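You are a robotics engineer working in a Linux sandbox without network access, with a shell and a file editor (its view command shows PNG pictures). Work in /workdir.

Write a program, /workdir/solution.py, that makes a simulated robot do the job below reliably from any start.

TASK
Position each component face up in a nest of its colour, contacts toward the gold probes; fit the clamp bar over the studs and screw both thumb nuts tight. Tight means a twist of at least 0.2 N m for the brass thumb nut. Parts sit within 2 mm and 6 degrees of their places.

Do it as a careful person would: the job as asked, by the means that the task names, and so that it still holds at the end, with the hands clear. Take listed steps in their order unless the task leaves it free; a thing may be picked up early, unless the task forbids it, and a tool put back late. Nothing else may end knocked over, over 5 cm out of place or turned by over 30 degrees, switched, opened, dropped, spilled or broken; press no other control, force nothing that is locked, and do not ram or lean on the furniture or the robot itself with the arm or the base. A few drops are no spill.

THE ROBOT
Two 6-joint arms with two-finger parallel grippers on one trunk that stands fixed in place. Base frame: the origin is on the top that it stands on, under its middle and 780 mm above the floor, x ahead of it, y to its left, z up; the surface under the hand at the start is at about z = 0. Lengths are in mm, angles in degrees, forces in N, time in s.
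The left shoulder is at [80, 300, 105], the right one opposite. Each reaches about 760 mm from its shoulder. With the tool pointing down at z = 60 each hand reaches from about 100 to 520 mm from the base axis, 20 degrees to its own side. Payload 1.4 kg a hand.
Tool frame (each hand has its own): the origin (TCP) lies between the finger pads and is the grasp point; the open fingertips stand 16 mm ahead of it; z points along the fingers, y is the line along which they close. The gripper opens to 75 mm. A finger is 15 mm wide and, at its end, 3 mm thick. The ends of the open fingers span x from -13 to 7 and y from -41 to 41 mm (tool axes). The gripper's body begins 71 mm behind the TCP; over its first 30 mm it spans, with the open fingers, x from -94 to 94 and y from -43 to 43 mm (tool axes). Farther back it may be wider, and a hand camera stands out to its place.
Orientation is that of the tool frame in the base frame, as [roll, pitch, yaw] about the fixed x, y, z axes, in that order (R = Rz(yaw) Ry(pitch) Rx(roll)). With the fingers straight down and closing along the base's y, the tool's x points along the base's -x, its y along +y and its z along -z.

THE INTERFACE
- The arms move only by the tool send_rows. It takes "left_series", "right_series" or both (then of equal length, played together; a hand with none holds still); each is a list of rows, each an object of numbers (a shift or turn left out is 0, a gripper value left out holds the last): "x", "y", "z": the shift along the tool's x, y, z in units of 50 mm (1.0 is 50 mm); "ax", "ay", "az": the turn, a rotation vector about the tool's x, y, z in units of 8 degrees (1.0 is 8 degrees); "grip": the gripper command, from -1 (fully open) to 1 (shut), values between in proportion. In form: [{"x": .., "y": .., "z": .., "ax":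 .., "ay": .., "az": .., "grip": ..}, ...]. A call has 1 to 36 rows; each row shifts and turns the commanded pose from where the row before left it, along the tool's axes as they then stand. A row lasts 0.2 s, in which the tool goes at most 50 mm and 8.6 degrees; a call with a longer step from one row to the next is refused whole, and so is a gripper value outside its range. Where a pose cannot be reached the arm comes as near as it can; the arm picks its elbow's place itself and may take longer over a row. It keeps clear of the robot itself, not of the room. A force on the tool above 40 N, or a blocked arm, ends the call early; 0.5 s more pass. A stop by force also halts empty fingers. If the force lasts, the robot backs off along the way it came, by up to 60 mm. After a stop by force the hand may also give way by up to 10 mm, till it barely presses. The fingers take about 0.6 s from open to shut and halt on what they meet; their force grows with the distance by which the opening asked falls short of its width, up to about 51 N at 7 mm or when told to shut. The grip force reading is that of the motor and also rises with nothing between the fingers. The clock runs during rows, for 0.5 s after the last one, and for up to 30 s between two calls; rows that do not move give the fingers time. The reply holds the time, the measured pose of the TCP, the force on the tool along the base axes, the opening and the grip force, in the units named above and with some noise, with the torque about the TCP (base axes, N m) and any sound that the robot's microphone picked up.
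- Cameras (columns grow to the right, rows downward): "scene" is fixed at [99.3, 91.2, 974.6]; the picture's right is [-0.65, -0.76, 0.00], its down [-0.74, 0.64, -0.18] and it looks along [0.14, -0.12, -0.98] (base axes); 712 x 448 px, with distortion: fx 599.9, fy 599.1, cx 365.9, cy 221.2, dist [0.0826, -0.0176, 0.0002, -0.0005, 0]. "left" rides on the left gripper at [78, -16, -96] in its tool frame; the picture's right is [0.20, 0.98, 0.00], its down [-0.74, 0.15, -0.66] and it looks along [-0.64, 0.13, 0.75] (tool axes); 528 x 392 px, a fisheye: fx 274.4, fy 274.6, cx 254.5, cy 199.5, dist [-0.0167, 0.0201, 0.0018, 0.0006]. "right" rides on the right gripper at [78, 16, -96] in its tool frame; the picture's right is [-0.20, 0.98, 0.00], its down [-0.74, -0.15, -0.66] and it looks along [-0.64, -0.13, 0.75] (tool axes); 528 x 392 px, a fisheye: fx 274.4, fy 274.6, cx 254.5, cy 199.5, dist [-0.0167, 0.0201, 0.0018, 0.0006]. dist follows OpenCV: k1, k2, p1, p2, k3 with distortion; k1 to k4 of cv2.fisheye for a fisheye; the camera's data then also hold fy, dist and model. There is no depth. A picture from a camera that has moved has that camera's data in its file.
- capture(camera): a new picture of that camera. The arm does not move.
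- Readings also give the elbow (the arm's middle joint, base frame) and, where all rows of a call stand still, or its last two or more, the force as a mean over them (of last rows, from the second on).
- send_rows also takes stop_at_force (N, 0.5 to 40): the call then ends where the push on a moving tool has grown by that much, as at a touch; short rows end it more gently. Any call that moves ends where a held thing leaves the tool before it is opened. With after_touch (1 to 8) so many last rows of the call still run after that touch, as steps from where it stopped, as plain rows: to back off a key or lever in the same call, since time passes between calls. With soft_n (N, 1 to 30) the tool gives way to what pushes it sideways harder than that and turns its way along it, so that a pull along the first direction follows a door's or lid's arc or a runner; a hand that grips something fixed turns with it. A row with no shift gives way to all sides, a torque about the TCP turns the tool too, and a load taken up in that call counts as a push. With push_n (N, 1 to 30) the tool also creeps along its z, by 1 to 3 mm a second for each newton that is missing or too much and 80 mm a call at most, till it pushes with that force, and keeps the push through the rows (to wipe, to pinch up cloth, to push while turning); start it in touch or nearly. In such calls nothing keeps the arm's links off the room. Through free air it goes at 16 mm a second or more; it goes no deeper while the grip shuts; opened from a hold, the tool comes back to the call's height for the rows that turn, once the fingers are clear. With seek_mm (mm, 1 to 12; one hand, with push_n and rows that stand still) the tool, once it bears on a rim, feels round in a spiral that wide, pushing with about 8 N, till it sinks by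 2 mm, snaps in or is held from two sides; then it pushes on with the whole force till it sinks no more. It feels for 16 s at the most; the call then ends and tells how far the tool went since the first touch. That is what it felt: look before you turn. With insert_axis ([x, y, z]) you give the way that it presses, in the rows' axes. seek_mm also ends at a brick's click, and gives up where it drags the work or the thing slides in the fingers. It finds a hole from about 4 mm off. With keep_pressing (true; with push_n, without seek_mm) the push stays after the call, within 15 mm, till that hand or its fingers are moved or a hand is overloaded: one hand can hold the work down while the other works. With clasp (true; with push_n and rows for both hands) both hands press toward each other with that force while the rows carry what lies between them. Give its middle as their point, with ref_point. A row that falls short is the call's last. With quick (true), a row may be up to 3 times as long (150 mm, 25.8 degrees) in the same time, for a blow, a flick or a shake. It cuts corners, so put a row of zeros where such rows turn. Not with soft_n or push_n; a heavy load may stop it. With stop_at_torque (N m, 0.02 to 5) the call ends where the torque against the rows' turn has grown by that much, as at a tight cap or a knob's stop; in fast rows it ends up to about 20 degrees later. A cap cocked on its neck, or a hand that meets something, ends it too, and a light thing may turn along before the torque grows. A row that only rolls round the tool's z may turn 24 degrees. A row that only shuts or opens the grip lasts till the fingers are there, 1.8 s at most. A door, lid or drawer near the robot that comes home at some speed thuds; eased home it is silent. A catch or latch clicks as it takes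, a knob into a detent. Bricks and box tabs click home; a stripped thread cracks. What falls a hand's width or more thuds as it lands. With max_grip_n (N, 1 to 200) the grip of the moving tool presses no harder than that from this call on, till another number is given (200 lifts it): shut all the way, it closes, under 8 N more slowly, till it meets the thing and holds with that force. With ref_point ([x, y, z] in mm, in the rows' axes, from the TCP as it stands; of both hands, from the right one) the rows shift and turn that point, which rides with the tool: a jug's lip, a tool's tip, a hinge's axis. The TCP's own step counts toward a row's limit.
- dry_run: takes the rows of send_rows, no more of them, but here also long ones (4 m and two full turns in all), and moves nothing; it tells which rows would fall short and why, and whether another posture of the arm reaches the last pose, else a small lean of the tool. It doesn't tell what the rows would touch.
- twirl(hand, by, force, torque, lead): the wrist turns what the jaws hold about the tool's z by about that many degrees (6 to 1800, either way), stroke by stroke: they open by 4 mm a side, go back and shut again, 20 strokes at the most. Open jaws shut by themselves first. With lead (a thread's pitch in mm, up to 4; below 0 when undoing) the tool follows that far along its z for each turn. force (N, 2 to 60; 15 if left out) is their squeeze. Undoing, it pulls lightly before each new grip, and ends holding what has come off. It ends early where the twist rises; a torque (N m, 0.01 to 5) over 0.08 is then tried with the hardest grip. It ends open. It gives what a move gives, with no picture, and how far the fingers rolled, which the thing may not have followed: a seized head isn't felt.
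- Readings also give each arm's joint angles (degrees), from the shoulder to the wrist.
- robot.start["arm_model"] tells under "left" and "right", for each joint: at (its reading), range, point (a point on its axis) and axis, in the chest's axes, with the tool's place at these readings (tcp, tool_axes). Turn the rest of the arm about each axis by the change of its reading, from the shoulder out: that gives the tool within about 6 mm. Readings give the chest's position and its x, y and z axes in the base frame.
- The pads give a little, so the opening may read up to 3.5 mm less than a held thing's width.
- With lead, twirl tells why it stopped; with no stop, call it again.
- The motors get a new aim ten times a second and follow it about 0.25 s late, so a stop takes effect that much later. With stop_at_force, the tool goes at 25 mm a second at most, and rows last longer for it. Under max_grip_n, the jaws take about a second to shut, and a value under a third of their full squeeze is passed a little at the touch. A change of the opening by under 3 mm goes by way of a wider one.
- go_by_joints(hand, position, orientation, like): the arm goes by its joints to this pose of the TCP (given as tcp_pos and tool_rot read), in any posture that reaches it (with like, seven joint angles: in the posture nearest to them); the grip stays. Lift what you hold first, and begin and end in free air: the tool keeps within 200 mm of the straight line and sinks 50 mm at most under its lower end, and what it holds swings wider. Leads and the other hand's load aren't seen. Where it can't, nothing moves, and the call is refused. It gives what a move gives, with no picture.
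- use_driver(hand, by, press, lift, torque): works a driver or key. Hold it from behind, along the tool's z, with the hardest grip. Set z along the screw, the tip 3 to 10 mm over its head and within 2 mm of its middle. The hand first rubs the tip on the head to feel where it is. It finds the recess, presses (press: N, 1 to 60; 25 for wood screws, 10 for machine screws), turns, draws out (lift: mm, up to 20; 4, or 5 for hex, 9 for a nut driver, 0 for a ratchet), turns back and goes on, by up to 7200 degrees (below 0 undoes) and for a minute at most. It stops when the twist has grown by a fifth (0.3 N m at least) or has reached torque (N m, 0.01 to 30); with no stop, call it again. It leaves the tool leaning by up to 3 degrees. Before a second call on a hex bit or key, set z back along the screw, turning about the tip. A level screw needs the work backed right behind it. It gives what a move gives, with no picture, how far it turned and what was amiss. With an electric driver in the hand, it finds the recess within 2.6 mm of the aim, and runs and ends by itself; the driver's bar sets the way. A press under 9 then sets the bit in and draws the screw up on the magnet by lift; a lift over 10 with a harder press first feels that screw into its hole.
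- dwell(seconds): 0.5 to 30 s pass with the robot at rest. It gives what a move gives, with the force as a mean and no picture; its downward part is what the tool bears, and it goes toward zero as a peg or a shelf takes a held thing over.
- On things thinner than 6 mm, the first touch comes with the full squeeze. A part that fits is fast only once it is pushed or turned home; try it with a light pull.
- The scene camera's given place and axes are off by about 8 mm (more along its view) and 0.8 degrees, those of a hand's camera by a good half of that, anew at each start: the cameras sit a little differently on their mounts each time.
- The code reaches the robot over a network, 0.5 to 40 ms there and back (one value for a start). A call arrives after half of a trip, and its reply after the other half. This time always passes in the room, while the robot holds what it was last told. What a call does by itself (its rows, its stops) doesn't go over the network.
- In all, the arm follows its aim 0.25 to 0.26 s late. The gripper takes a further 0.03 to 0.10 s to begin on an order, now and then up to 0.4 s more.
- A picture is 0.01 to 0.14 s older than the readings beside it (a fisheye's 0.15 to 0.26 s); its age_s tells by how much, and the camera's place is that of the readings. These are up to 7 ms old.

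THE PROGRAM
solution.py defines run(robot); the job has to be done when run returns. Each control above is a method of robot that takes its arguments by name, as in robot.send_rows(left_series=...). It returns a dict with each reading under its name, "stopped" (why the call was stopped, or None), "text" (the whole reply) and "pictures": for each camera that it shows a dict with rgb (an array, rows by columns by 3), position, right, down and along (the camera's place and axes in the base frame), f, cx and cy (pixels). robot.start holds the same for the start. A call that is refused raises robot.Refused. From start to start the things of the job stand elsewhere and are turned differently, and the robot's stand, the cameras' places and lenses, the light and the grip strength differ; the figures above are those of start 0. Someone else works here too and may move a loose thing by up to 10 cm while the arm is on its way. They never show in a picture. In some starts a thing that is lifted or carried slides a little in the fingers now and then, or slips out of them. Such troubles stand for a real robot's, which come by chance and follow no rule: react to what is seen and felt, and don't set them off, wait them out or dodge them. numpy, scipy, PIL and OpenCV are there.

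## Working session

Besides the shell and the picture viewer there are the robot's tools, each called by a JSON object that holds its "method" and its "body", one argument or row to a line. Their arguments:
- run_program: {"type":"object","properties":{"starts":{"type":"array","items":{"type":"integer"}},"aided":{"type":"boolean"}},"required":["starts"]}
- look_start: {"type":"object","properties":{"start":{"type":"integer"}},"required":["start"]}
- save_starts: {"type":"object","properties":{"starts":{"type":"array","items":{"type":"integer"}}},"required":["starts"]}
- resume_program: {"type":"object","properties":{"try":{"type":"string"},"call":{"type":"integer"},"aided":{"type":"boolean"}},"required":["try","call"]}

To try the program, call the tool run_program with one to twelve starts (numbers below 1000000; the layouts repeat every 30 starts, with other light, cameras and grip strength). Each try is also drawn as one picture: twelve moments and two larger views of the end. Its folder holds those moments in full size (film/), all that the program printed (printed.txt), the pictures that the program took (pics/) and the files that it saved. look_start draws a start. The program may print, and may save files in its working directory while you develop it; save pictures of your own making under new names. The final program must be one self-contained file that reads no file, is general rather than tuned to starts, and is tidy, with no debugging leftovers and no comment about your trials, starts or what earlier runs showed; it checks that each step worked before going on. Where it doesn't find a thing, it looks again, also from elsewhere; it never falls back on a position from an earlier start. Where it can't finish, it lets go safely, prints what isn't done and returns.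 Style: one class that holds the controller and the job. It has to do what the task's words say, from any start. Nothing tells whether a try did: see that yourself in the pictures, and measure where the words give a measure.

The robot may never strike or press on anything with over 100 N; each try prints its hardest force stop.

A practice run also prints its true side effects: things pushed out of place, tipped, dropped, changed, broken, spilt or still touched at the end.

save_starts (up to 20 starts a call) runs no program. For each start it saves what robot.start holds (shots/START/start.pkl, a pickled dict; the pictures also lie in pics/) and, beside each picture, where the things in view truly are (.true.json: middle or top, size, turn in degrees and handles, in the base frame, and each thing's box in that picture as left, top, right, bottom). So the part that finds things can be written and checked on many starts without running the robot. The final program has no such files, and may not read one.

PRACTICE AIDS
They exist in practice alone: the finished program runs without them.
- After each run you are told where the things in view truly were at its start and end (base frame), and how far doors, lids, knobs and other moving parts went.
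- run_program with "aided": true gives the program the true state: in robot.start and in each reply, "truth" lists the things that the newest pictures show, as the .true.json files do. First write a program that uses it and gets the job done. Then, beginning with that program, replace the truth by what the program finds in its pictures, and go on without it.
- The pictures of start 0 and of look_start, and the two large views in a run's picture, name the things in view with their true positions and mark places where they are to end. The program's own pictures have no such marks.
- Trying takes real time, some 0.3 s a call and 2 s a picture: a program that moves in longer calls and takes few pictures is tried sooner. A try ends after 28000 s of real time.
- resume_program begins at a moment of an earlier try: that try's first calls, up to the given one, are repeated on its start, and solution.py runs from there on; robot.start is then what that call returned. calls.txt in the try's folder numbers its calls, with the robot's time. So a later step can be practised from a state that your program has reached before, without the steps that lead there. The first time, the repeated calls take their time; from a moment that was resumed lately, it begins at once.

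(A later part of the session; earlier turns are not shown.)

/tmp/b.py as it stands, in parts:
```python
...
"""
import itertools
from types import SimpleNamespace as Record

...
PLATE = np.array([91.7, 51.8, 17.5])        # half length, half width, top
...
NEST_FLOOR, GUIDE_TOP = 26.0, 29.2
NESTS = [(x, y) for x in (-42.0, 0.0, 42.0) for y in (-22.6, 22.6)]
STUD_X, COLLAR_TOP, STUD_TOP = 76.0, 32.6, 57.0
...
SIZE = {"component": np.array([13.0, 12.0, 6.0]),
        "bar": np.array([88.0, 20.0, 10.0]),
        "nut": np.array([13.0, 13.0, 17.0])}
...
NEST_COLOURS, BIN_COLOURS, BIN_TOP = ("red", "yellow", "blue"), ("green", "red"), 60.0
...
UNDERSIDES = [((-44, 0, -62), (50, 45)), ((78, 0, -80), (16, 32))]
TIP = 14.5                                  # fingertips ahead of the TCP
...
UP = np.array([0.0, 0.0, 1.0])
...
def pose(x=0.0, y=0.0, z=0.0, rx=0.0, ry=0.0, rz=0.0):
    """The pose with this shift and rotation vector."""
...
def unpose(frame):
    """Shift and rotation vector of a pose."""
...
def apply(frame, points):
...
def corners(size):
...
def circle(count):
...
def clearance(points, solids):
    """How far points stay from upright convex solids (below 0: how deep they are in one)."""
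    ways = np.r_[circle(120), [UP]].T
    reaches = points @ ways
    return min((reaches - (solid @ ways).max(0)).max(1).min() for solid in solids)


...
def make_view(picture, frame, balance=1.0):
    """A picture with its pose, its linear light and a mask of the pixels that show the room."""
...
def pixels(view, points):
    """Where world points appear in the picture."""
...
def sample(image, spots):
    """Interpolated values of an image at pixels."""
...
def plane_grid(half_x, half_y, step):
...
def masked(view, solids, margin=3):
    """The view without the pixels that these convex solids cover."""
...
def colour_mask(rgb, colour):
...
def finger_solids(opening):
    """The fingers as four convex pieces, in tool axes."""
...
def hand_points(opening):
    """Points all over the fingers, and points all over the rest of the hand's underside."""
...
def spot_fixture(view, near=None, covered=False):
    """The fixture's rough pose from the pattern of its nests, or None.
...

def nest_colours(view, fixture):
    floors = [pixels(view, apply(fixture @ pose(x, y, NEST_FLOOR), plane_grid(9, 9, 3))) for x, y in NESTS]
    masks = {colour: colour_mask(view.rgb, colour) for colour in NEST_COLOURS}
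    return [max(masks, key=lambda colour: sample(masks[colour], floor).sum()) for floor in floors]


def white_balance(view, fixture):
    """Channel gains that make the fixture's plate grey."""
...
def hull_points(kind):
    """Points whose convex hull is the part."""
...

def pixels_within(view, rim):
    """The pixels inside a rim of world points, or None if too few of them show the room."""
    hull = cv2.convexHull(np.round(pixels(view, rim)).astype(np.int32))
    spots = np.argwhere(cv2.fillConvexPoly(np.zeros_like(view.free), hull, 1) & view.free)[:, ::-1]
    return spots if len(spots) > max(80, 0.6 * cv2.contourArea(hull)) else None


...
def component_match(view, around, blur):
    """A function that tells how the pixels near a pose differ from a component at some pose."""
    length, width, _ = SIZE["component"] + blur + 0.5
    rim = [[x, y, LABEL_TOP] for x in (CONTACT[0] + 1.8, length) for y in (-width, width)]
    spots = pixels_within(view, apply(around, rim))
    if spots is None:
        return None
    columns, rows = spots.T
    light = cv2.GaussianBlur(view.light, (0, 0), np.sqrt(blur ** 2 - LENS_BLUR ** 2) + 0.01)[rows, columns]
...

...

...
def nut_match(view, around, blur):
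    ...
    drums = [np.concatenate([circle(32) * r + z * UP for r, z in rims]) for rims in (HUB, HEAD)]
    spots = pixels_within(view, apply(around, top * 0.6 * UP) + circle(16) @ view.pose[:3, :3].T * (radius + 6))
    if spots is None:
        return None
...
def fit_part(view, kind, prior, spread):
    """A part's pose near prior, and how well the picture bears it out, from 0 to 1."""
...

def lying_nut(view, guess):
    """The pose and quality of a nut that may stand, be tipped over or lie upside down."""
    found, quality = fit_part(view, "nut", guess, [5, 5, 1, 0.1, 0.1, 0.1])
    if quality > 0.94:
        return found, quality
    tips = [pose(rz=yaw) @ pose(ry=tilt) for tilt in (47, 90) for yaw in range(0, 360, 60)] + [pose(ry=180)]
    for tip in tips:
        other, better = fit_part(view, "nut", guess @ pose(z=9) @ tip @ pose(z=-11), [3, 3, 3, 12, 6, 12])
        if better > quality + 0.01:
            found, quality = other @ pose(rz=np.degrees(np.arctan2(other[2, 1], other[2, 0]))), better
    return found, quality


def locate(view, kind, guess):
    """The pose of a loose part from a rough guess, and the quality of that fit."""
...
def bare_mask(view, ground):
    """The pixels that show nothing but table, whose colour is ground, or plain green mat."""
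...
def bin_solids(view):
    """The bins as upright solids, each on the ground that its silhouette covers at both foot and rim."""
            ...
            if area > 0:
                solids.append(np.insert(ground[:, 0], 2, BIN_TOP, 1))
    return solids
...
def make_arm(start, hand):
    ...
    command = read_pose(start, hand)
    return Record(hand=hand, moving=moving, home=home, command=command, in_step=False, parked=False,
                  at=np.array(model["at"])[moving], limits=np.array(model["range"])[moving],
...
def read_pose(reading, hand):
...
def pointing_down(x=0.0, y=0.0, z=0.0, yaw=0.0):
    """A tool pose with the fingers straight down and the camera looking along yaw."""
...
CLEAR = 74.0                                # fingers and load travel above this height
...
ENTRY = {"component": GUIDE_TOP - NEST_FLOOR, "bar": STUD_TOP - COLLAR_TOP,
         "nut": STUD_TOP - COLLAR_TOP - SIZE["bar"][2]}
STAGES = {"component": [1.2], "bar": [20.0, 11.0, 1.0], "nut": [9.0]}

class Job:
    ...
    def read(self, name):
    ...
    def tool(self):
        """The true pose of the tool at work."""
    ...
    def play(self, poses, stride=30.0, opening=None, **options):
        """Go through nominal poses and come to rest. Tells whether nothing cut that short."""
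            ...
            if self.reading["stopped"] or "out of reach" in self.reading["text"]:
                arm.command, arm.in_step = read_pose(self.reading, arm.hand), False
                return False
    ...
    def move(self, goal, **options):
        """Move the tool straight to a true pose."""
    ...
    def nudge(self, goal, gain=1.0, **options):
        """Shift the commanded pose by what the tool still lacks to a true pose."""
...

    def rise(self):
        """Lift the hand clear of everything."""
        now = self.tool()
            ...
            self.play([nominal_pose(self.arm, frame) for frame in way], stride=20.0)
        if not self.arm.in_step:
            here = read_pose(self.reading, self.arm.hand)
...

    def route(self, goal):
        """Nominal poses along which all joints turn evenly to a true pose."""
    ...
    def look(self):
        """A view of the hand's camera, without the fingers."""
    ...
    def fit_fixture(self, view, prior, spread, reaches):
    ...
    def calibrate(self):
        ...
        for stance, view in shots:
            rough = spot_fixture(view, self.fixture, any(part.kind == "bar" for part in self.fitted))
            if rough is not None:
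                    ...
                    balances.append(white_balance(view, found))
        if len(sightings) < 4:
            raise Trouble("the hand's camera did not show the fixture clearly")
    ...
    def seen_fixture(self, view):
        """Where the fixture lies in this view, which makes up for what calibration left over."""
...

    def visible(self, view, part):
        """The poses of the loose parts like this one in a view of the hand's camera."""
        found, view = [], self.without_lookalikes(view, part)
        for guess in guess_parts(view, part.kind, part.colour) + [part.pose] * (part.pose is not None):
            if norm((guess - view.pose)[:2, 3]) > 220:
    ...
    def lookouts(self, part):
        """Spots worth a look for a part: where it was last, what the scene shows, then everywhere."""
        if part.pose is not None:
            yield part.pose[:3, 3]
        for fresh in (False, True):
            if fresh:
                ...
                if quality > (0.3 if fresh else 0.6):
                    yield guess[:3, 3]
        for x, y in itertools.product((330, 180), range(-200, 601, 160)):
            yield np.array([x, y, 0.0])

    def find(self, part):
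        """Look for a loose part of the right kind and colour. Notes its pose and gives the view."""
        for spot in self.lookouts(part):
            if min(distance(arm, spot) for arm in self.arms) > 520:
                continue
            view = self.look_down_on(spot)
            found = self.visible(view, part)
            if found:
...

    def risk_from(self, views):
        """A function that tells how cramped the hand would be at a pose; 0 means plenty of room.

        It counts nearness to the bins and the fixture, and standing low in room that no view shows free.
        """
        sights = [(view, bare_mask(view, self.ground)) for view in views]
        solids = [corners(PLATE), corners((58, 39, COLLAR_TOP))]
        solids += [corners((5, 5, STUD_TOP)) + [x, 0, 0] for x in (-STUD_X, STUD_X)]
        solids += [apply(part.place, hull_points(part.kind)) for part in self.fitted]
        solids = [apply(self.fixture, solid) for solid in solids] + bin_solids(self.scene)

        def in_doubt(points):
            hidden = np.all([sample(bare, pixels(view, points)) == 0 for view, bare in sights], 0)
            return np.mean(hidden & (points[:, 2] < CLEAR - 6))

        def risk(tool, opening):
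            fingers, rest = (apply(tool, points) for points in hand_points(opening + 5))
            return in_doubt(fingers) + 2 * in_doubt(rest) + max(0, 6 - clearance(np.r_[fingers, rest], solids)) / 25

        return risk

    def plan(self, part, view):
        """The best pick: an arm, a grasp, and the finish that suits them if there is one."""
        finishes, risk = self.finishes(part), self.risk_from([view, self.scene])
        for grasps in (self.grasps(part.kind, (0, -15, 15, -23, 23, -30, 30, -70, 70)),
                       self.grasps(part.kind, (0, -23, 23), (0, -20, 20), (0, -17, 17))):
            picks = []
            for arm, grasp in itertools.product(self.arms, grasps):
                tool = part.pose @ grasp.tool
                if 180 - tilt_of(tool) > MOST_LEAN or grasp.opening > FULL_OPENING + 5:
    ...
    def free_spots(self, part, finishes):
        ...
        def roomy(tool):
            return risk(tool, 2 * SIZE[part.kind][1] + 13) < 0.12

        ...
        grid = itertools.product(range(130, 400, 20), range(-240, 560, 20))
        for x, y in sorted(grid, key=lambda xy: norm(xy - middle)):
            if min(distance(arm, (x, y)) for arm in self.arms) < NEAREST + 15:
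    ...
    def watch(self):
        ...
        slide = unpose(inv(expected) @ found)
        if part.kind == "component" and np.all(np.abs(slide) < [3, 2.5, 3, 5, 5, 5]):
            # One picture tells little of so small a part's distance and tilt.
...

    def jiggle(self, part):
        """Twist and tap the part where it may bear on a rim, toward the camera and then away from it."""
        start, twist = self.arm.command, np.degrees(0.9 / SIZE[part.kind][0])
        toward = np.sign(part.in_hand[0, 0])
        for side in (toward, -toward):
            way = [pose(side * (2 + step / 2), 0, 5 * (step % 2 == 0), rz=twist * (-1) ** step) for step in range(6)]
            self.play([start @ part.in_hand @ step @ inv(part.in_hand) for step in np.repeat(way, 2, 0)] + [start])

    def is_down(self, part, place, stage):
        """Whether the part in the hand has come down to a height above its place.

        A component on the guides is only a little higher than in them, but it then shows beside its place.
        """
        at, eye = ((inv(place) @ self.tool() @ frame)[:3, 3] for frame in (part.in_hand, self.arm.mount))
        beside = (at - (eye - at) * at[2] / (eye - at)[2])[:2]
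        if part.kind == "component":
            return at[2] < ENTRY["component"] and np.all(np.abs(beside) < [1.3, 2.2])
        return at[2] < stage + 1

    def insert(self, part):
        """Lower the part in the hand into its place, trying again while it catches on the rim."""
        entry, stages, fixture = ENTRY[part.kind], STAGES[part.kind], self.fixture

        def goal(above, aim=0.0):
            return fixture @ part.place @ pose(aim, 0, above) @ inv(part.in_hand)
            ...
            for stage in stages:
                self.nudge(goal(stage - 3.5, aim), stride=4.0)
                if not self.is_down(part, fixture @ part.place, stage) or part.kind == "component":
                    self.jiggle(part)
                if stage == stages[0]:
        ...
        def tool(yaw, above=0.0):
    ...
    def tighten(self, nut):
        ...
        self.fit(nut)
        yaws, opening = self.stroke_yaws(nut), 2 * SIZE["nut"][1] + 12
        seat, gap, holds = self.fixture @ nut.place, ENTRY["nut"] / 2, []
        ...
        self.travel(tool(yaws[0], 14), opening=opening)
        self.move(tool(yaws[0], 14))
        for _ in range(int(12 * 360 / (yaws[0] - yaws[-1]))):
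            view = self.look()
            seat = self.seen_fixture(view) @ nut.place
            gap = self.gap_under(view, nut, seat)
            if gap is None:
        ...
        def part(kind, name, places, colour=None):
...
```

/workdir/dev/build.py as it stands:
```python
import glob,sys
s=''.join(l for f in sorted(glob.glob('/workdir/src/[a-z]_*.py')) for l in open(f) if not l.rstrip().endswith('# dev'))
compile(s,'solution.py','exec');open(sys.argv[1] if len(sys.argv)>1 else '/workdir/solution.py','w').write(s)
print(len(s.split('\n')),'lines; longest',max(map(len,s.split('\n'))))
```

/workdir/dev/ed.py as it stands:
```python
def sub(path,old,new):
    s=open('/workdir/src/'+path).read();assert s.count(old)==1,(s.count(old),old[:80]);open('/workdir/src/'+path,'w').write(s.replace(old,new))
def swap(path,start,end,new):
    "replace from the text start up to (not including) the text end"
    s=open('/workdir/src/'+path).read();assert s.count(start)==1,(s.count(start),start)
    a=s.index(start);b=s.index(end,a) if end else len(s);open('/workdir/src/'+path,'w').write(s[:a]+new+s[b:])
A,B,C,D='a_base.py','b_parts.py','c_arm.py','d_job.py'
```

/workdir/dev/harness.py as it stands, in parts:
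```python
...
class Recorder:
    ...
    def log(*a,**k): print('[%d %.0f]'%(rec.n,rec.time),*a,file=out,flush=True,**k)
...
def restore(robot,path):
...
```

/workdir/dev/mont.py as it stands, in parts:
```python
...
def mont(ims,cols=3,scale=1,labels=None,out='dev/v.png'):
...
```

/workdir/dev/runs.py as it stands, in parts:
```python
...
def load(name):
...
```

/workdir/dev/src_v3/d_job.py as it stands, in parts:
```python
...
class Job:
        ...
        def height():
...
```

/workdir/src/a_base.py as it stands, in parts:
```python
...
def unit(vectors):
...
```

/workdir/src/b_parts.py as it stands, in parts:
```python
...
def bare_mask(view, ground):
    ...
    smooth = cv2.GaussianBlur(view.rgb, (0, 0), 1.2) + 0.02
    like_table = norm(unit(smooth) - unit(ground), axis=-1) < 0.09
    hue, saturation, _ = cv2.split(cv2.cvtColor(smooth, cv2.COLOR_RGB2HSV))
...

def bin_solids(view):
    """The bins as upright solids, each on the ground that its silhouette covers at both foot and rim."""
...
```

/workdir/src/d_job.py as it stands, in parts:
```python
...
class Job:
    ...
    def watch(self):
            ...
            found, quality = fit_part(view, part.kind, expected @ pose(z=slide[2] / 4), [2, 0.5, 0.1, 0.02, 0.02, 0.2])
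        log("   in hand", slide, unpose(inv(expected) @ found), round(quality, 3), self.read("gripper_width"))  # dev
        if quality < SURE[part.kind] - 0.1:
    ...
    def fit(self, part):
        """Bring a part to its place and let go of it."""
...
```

```bash
cd /workdir/dev; cat > e.py <<'E'
from ed import *
# --- command sync
sub(C,'command=command, in_step=False, parked=False,','command=command, parked=False,')
sub(D,'arm.command, arm.in_step = read_pose(self.reading, arm.hand), False','arm.command = read_pose(self.reading, arm.hand)')
swap(D,'''        if not self.arm.in_step:''','    def route(self','''        self.keep_step()

''')
sub(D,'''    def rise(self):
''','''    def keep_step(self):
        """In free air: if the commanded pose has strayed from the tool, set it to where the tool is."""
        here = read_pose(self.reading, self.arm.hand)
        if norm(unpose(inv(here) @ self.arm.command) / [3, 3, 4, 1, 1, 1]) > 1:
            log("   SYNC", unpose(inv(here) @ self.arm.command))  # dev
            with contextlib.suppress(self.robot.Refused):
                self.reading = self.robot.go_by_joints(hand=self.arm.hand, position=list(self.read("tcp_pos")),
                                                       orientation=list(self.read("tool_rot")))
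                self.arm.command = here

    def rise(self):
''')
sub(A,'import itertools\n','import contextlib\nimport itertools\n')
sub(D,'''        self.move(tool(yaws[0], 14))
''','''        self.nudge(tool(yaws[0], 14))
''')
sub(D,'''            view = self.look()
            seat = self.seen_fixture(view) @ nut.place
''','''            self.keep_step()
            view = self.look()
            seat = self.seen_fixture(view) @ nut.place
''')
sub(D,'2 * SIZE["nut"][1] + 12','2 * SIZE["nut"][1] + 16')
# --- calibration start
sub(A,'''def nest_colours(''','''def align_nests(view, fixture, colours):
    """The fixture's pose, shifted to where the view shows the outer ends of its nests."""
    shifts, patch, score = plane_grid(46, 46, 2).reshape(-1, 1, 3), plane_grid(14, 7, 3.5).reshape(-1, 3), 0
    for (x, y), colour in zip(NESTS, colours):
        points = shifts + apply(fixture, patch + [x, 1.35 * y, GUIDE_TOP])
        score = score + sample(colour_mask(view.rgb, colour), pixels(view, points)).mean(1)
    return pose(*shifts[score >= 0.95 * score.max()].mean((0, 1))) @ fixture


def nest_colours(''')
swap(D,'''            rough = spot_fixture(view, self.fixture, any(''','''        if len(sightings) < 4''','''            rough = align_nests(view, self.fixture, self.colours)
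            found, share, count = self.fit_fixture(view, rough, [15, 15, 15, 5, 5, 5], (16, 12, 8, 4, 2))
            log(" cal", unpose(inv(self.fixture) @ found), share, count)  # dev
            if share > 0.75 and count > 60:
                sightings.append((stance, self.fixture @ inv(found) @ view.pose @ inv(arm.mount)))
                balances.append(white_balance(view, found))
''')
# --- lookouts as poses
sub(D,'def visible(self, view, part):','def visible(self, view, part, hint):')
sub(D,'+ [part.pose] * (part.pose is not None):','+ [hint]:')
sub(D,'"""Spots worth a look for a part:','"""Poses worth a look for a part:')
sub(D,'            yield part.pose[:3, 3]\n','            yield part.pose\n')
sub(D,'yield guess[:3, 3]\n','yield guess\n')
sub(D,'yield np.array([x, y, 0.0])','yield pose(x, y)')
sub(D,'''        for spot in self.lookouts(part):
''','''        for hint in self.lookouts(part):
            spot = hint[:3, 3]
''')
sub(D,'self.visible(view, part)','self.visible(view, part, hint)')
# --- nut
sub(B,'''def pixels_within(view, rim):
    """The pixels inside a rim of world points, or None if too few of them show the room."""''','''def pixels_within(view, rim, share):
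    """The pixels inside a rim of world points, or None if less than a share of them show the room."""''')
sub(B,'max(80, 0.6 * cv2','max(80, share * cv2')
sub(B,'pixels_within(view, apply(around, rim))','pixels_within(view, apply(around, rim), 0.6)')
sub(B,'''    spots = pixels_within(view, apply(around, top * 0.6 * UP) + circle(16) @ view.pose[:3, :3].T * (radius + 6))
''','''    rim = apply(around, top * 0.6 * UP) + circle(16) @ view.pose[:3, :3].T * (radius + 6)
    spots = pixels_within(view, rim, 0.3)
''')
swap(B,'def lying_nut(','def locate(','''def lying_nut(view, guess):
    """The pose and quality of a nut that may stand, be tipped over or lie on its side."""
    found, quality = fit_part(view, "nut", guess, [5, 5, 2, 0.1, 0.1, 0.1])
    if 0.5 < quality < 0.94:
        tips = [pose(z=9, rz=yaw) @ pose(ry=tilt) @ pose(z=-11) for tilt in (47, 90) for yaw in range(0, 360, 60)]
        other, better = max((fit_part(view, "nut", guess @ tip, [3, 3, 3, 12, 6, 12]) for tip in tips),
                            key=lambda pair: pair[1])
        if better > quality + 0.02:
            return other @ pose(rz=np.degrees(np.arctan2(other[2, 1], other[2, 0]))), better
    return found, quality


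''')
sub(D,'(0, -15, 15, -23, 23, -30, 30, -70, 70)','(0, -15, 15, -23, 23, -30, 30, -46, 46, -70, 70)')
# --- risk
swap(D,'    def risk_from(self','    def plan(self','''    def risk_from(self, views):
        """A function that tells how cramped the hand would be at a pose; 0 means plenty of room.

        It counts coming near the bins or the fixture, having the view cut off by a bin, standing low
        in room that no view shows free and, weighted by wary, hanging over big things of unknown height.
        """
        sights = [(view, bare_mask(view, self.ground)) for view in views]
        fixture = [corners(PLATE), corners((58, 39, COLLAR_TOP))]
        fixture += [corners((5, 5, STUD_TOP)) + [x, 0, 0] for x in (-STUD_X, STUD_X)]
        fixture += [apply(part.place, hull_points(part.kind)) for part in self.fitted]
        fixture, bins = [apply(self.fixture, solid) for solid in fixture], bin_solids(self.scene)
        low = bare_mask(self.scene, self.ground) | (masked(self.scene, fixture + bins).free < self.scene.free)
        low = cv2.morphologyEx(cv2.erode(low, np.ones((5, 5))), cv2.MORPH_CLOSE, np.ones((41, 41)))

        def in_doubt(points):
            hidden = np.all([sample(bare, pixels(view, points)) == 0 for view, bare in sights], 0)
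            return np.mean(hidden & (points[:, 2] < CLEAR - 6))

        def risk(tool, opening, wary=0.15):
            fingers, rest = (apply(tool, points) for points in hand_points(opening + 5))
            sight = apply(tool, np.linspace(TIP * UP, UNDERSIDES[-1][0], 12))
            room = min(clearance(np.r_[fingers, rest], fixture + bins), clearance(sight, bins) - 5)
            overhang = np.mean(sample(low, pixels(self.scene, rest)) == 0)
            self.dbg = round(room), round(float(overhang), 2); self.low = low  # dev
            return in_doubt(fingers) + 2 * in_doubt(rest) + max(0, 6 - room) / 25 + wary * overhang

        return risk

''')
sub(A,'''.max(1).min() for solid in solids)
''','''.max(1).min() for solid in solids), default=np.inf)
''')
sub(A,'    return min((reaches - ','    return min(((reaches - ')
sub(D,'risk(tool, 2 * SIZE[part.kind][1] + 13) < 0.12','risk(tool, 2 * SIZE[part.kind][1] + 13, wary) < 0.12')
sub(D,'for x, y in sorted(grid, key=lambda xy: norm(xy - middle)):','for wary, (x, y) in itertools.product((10, 0.2), sorted(grid, key=lambda xy: norm(xy - middle))):')
# --- watch
swap(D,'''        if part.kind == "component" and np.all(np.abs(slide)''','''        log("   in hand"''','''        free = quality  # dev
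        if part.kind == "component":
            # One picture tells little of so small a part's distance and tilt.
            steady, nearly = fit_part(view, part.kind, expected @ pose(z=slide[2] / 4), [2, 0.5, 0.1, 0.02, 0.02, 0.2])
            if nearly > quality - 0.04:
                found, quality = steady, nearly
''')
sub(D,'round(quality, 3), self.read("gripper_width"))  # dev','round(free, 3), round(quality, 3), self.read("gripper_width"))  # dev')
# --- jiggle
swap(D,'    def jiggle(self','    def insert(self','''    def jiggle(self, part):
        """Twist and tap the part where it may bear on a rim, toward the camera and then away from it.

        It is left pushed away from the camera.
        """
        start, twist = self.arm.command @ part.in_hand, np.degrees(0.9 / SIZE[part.kind][0])
        for side in np.sign(part.in_hand[0, 0]) * np.array([1, -1]):
            way = [pose(side * (2 + step / 2), 0, 5 * (step % 2 == 0), rz=twist * (-1) ** step) for step in range(6)]
            way = np.repeat([pose(), *way, pose(side * 4.5)], 2, 0)
            self.play([start @ step @ inv(part.in_hand) for step in way[1:-1]])

    def is_down(self, part, place, stage):
        """Whether the part in the hand has come down to a height above its place.

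        A component on the guides is only a little higher than in them, but it then shows beside its place.
        """
        at, eye = ((inv(place) @ self.tool() @ frame)[:3, 3] for frame in (part.in_hand, self.arm.mount))
        beside = (at - (eye - at) * at[2] / (eye - at)[2])[:2]
        log("    at", unpose(inv(place) @ self.tool() @ part.in_hand), beside * [-np.sign(eye[0]), 1], self.read("ft_force"))  # dev
        if part.kind == "component":
            return at[2] < ENTRY["component"] and np.all(np.abs(beside) < 2.3)
        return at[2] < stage + 1

''')
sub(D,'''                self.nudge(goal(stage - 3.5, aim), stride=4.0)
''','''                self.nudge(goal(stage - 3.5, aim), stride=4.0)
                landed = self.arm.command
''')
sub(D,'''                    break
            else:
                return
''','''                    break
                if self.arm.command is not landed:
                    self.play([landed])
            else:
                return
''')
sub(D,'"component": [1.2]','"component": [0.6]')
E
python3 e.py; cd ..; python3 dev/build.py /tmp/b.py; cat > dev/t9.py <<'E'
import sys;sys.path.insert(0,'/workdir/dev')
from harness import *
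import runs
lib.log=lambda *a,**k:None
for r,hand,lo,hi,cp in (('022_start6','right',613,632,'s572'),('022_start6','left',7,24,'cal'),('022_start3','right',354,372,'s345'),('022_start3','left',7,24,'cal'),('022_start4','right',47,65,'cal'),('022_start4','left',7,24,'cal')):
    L=runs.load(r);j=restore(None,f'runs/{r}/cp_{cp}.pkl')
    if lo<10: j.fitted=[]
    j.arm=make_arm(L['start'],hand);print(r,hand)
    for i,(m,kw,rep) in enumerate(L['calls'][:hi]):
        if isinstance(rep,dict) and 'left_tcp_pos' in rep: j.reading=rep
        if m=='capture' and i+1>=lo and kw['camera']==hand:
            t=j.tool();v=make_view(rep['pictures'][hand],t@j.arm.mount);v=masked(v,[apply(t,s) for s in finger_solids(75)],2);t0=time.time()
            g=align_nests(v,j.fixture,j.colours);f,s,c=j.fit_fixture(v,g,[15,15,15,5,5,5],(16,12,8,4,2))
            print('  ',unpose(inv(j.fixture)@g)[:2],unpose(inv(j.fixture)@f),round(s,2),c,round(time.time()-t0,2))
E
python3 dev/t9.py
```

```text
1505 lines; longest 119
022_start6 right
   [7.48 3.38] [ 9.82 -2.43  8.51 -2.15 -0.65 -0.36] 0.96 111 0.1
   [11.24  6.14] [11.9  -4.72  5.72 -1.85 -0.89 -0.93] 0.92 78 0.08
   [12.31  3.53] [10.89 -3.02  9.   -1.23 -0.86 -0.97] 0.96 107 0.08
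   [ 7.84 -9.78] [11.26 -7.62  4.98 -0.72  0.29 -1.04] 0.95 75 0.08
   [10.61 -4.43] [10.07 -6.9   8.22 -1.51 -0.29 -0.68] 1.0 118 0.08
   [ 8.61 -7.93] [ 8.42 -7.58  5.95 -0.92  0.07 -0.82] 0.99 130 0.09
   [ 8.22 -8.85] [ 7.78 -7.76  5.84 -0.75 -0.44 -0.16] 0.97 109 0.08
   [  8.14 -11.64] [ 6.62 -5.67  7.76 -1.15 -0.44 -0.31] 0.94 107 0.08
022_start6 left
   [-4.85 -1.23] [-3.9  -2.14  3.5  -0.89  1.28 -2.57] 1.0 292 0.11
   [-7.62 -0.07] [-6.61 -0.75  3.28 -0.53  1.5  -2.19] 0.99 251 0.1
   [-0.58 -1.38] [-0.16 -1.36  4.43 -1.11  0.85 -2.39] 1.0 289 0.11
   [-2.01  4.27] [-1.71  0.62  2.92 -0.43  0.39 -2.41] 0.94 257 0.11
   [3. 2.] [ 2.67  1.23  3.17 -0.4   0.9  -2.27] 0.98 275 0.11
   [5.21 0.35] [ 4.87 -0.05  4.05 -0.17  0.54 -2.52] 0.95 282 0.11
   [ 2.1  -2.06] [ 0.84 -2.83  4.44 -0.82  0.94 -2.19] 0.94 234 0.09
   [ 6.34 -4.28] [ 5.63 -3.5   4.64 -0.56  0.76 -2.35] 0.91 284 0.1
022_start3 right
   [-13.85  12.42] [-14.73  13.42   3.5    3.43  -0.56  -0.49] 0.93 168 0.09
   [-13.13  22.08] [-11.96  11.43   8.9    3.71  -0.67  -1.17] 0.97 130 0.08
   [-18.87  18.47] [-18.82  14.35   6.05   4.09   0.17  -0.49] 0.94 150 0.08
   [-16.65  32.28] [-15.59  25.9    7.38  -0.52  -1.71  -3.26] 0.48 57 0.08
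   [-21.01  14.35] [-20.59  15.47   4.08   4.31  -0.09  -0.65] 0.98 167 0.09
   [-17.39  17.41] [-18.82  17.74   7.44   5.04  -0.24  -0.67] 0.96 180 0.09
   [-14.8   20.99] [-18.29  18.46  11.22   5.28  -0.68  -0.44] 0.97 163 0.09
   [-20.21  19.28] [-20.06  21.23   5.57   5.25  -0.63  -0.39] 0.98 170 0.08
022_start3 left
   [-13.99 -11.8 ] [-12.65  -9.42   2.3   -1.55  -0.07   8.6 ] 1.0 306 0.1
   [-4.04  3.62] [-6.03  0.74  4.02 -0.92  0.31  8.69] 0.95 243 0.1
   [-16.19  -4.65] [-15.28  -4.53   2.91  -0.95   1.68   8.36] 1.0 312 0.1
   [-10.03   2.59] [-6.66  1.49  3.52 -2.53  1.23  8.1 ] 0.91 270 0.1
   [-10.8    0.15] [-8.42 -0.79  2.39 -1.28  0.19  8.66] 0.95 290 0.1
   [-5.33 -5.37] [-5.05 -6.12  3.57 -2.78 -0.37  8.18] 0.95 259 0.09
   [5.06 3.75] [ 6.15  3.53  3.57 -1.3  -0.12  8.64] 0.96 248 0.1
   [ 1.93 -5.58] [-0.02 -5.87  2.95 -1.14 -0.39  8.59] 0.9 270 0.1
022_start4 right
   [-5.41  1.79] [-1.75  3.43 -2.15  1.05  1.71 -3.  ] 0.97 296 0.1
   [-15.29  -0.49] [-8.3  -0.51 -5.26  0.94  1.67 -3.06] 0.99 265 0.1
   [-6.4   3.68] [-4.07 -0.02 -1.93  0.27  1.   -3.14] 0.97 278 0.1
   [-18.6   14.52] [-11.98  -0.04  -6.93   1.18   1.45  -3.77] 0.91 262 0.1
   [-9.76  8.85] [-9.25  4.58 -2.27  1.03  2.09 -3.16] 0.96 289 0.1
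   [-6.17 14.46] [-7.93  9.42 -4.37  2.43  1.57 -3.29] 0.96 275 0.1
   [-10.43  15.72] [-14.13   8.49  -6.45   1.8    2.21  -2.97] 0.91 241 0.1
   [-1.64 13.05] [-6.33 11.46 -2.31  1.92  2.21 -3.08] 0.97 292 0.1
022_start4 left
   [6.27 9.83] [ 6.79 12.49  9.1   1.84 -1.13  1.09] 0.93 258 0.1
   [ 7.97 13.18] [ 8.11 13.01  5.79  1.62 -0.7   0.52] 0.92 243 0.1
   [13.76 11.91] [15.67 14.39  8.5   1.96 -0.97  0.9 ] 0.9 240 0.1
   [20.73 17.18] [19.84 16.68  3.87  1.72 -1.24  0.08] 0.89 214 0.09
   [15.44  5.76] [20.27  9.47 10.08  1.78 -1.02  0.76] 0.96 284 0.09
   [18.5   5.66] [22.23  7.35  8.53  1.3  -1.02  0.58] 0.98 309 0.1
   [20.94 -2.58] [21.93 -0.09  6.24  1.3  -0.97  0.88] 0.89 242 0.1
   [16.39 -0.45] [20.02 -2.02  9.35  1.08 -1.02  0.96] 0.9 247 0.1
```

```bash
cd /workdir/dev; cat > e.py <<'E'
from ed import *
sub(D,'''            rough = align_nests(view, self.fixture, self.colours)
            found, share, count = self.fit_fixture(view, rough, [15, 15, 15, 5, 5, 5], (16, 12, 8, 4, 2))
''','''            roughs = (align_nests(view, self.fixture @ pose(rz=turn), self.colours) for turn in (-8, 0, 8))
            found, share, count = max((self.fit_fixture(view, rough, [15, 15, 15, 5, 5, 5], (16, 12, 8, 4, 2))
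                                       for rough in roughs), key=lambda fit: fit[2])
''')
E
python3 e.py; cd ..; cat > dev/t9.py <<'E'
import sys;sys.path.insert(0,'/workdir/dev')
from harness import *
from mont import mont
ims=[]
for s in (3,4,6):
    j=restore(None,f'runs/022_start{s}/cp_cal.pkl');r=j.risk_from([j.scene]);r(pointing_down(313,-57,16,30),37);print(j.dbg)
    im=(j.scene.rgb[...,::-1].clip(0,1)*255).astype(np.uint8);im[j.low==0,2]=255;ims.append(im)
mont(ims,3,0.75,None,'dev/v.png')
E
python3 dev/t9.py
```

```text
(58, 0.04)
(-21, 0.0)
(28, 0.09)
```

View /workdir/dev/v.png

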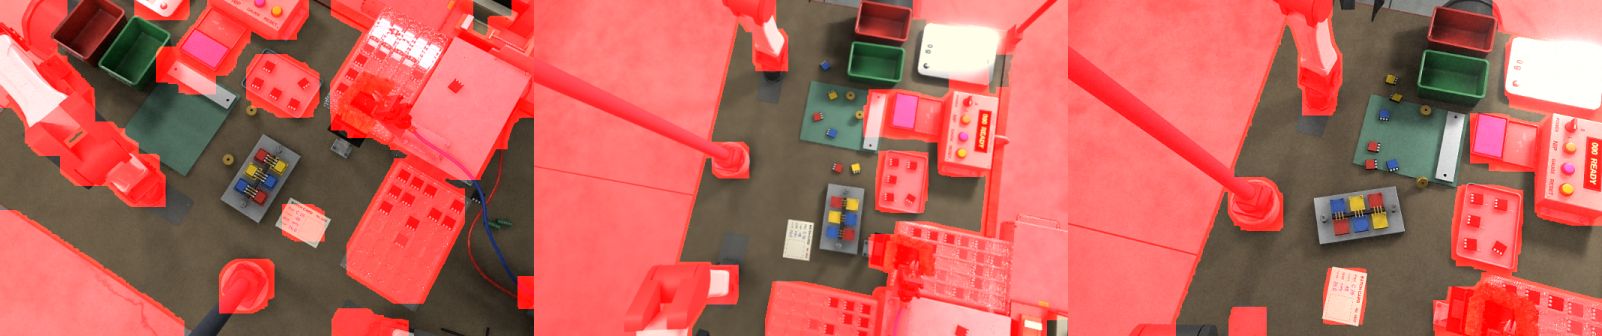

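```bash
cd /workdir/dev; cat > e.py <<'E'
from ed import *
sub(B,'unit(ground), axis=-1) < 0.09','unit(ground), axis=-1) < 0.09) & (norm(smooth, axis=-1) > 0.45 * norm(ground))')
sub(B,'like_table = norm(','like_table = (norm(')
sub(B,'''def bin_solids(''','''def low_mask(view, ground, known):
    """The pixels that show no big thing other than the known solids."""
    things = masked(view, known).free & (1 - bare_mask(view, ground))
    things = cv2.morphologyEx(things, cv2.MORPH_OPEN, cv2.getStructuringElement(cv2.MORPH_ELLIPSE, (7, 7)))
    _, labels, stats, _ = cv2.connectedComponentsWithStats(things)
    things &= stats[labels, cv2.CC_STAT_AREA] > 2500
    return view.free & cv2.erode(1 - things, np.ones((7, 7)))


def bin_solids(''')
swap(D,'        low = bare_mask(self.scene','\n        def in_doubt','''        low = low_mask(self.scene, self.ground, fixture + bins)
''')
E
python3 e.py; cd ..; python3 dev/t9.py
```

```text
(58, 0.33)
(-21, 0.01)
(28, 0.11)
```

View /workdir/dev/v.png

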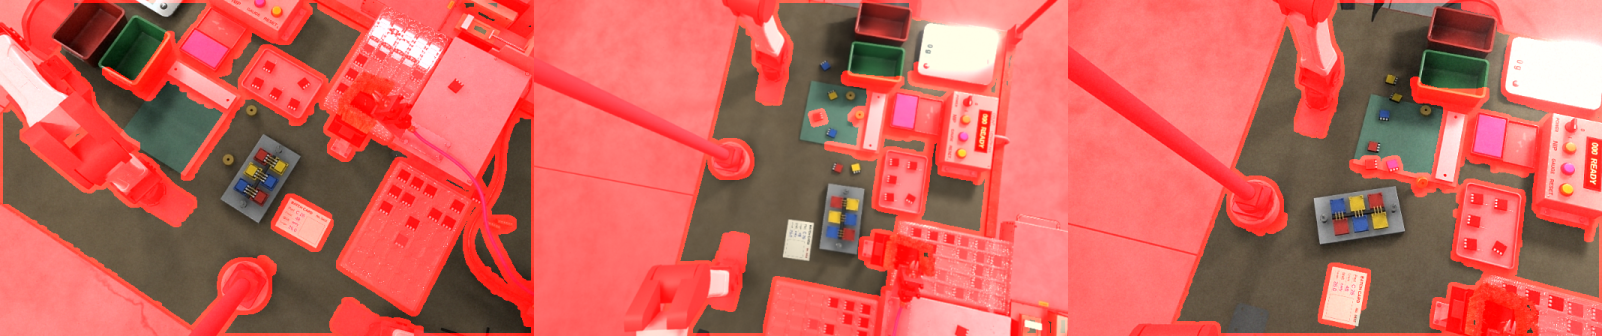

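```bash
cd /workdir/dev; cat > e.py <<'E'
from ed import *
sub(B,'solids.append(np.insert(ground[:, 0], 2, BIN_TOP, 1))','solids.append(np.concatenate([np.insert(ground[:, 0], 2, z, 1) for z in (0, BIN_TOP)]))')
E
python3 e.py; cat > sm <<'E'
#!/bin/sh
# sm RUN... : one line per part
for r in "$@"; do for d in /workdir/runs/$r*; do echo "== $(basename $d)"; grep -E "FIT|TROUBLE|STOP|JIGGLE|chosen|AIM|  spot|real|Error|SYNC|twist" $d/out.txt | sed -E 's/^\[([0-9]+) [0-9]+\] +(FIT|TROUBLE|STOP)/\1 \2/; s/^\[[0-9]+ [0-9]+\] +//; s/; the commanded.*//; s/stopped in row//; s/component//; s/SYNC.*/S/; s/AIM .*/A/; s/chosen \((.*), \(.*/\1/; s/[ ,]+/ /g; s/spot \[ ?([-0-9]+)\. ([-0-9]+)\..*/spot \1 \2/; s/TROUBLE (seating a [a-z]+|tightening a thumb nut|fitting the clamp bar)/!!/' | tr -d "'" | awk '/FIT/ {printf "\n"} {printf "%s|", $0}'; echo; done; done
E
chmod +x sm; cd ..; python3 dev/build.py /tmp/b.py
```

```text
1514 lines; longest 119
```

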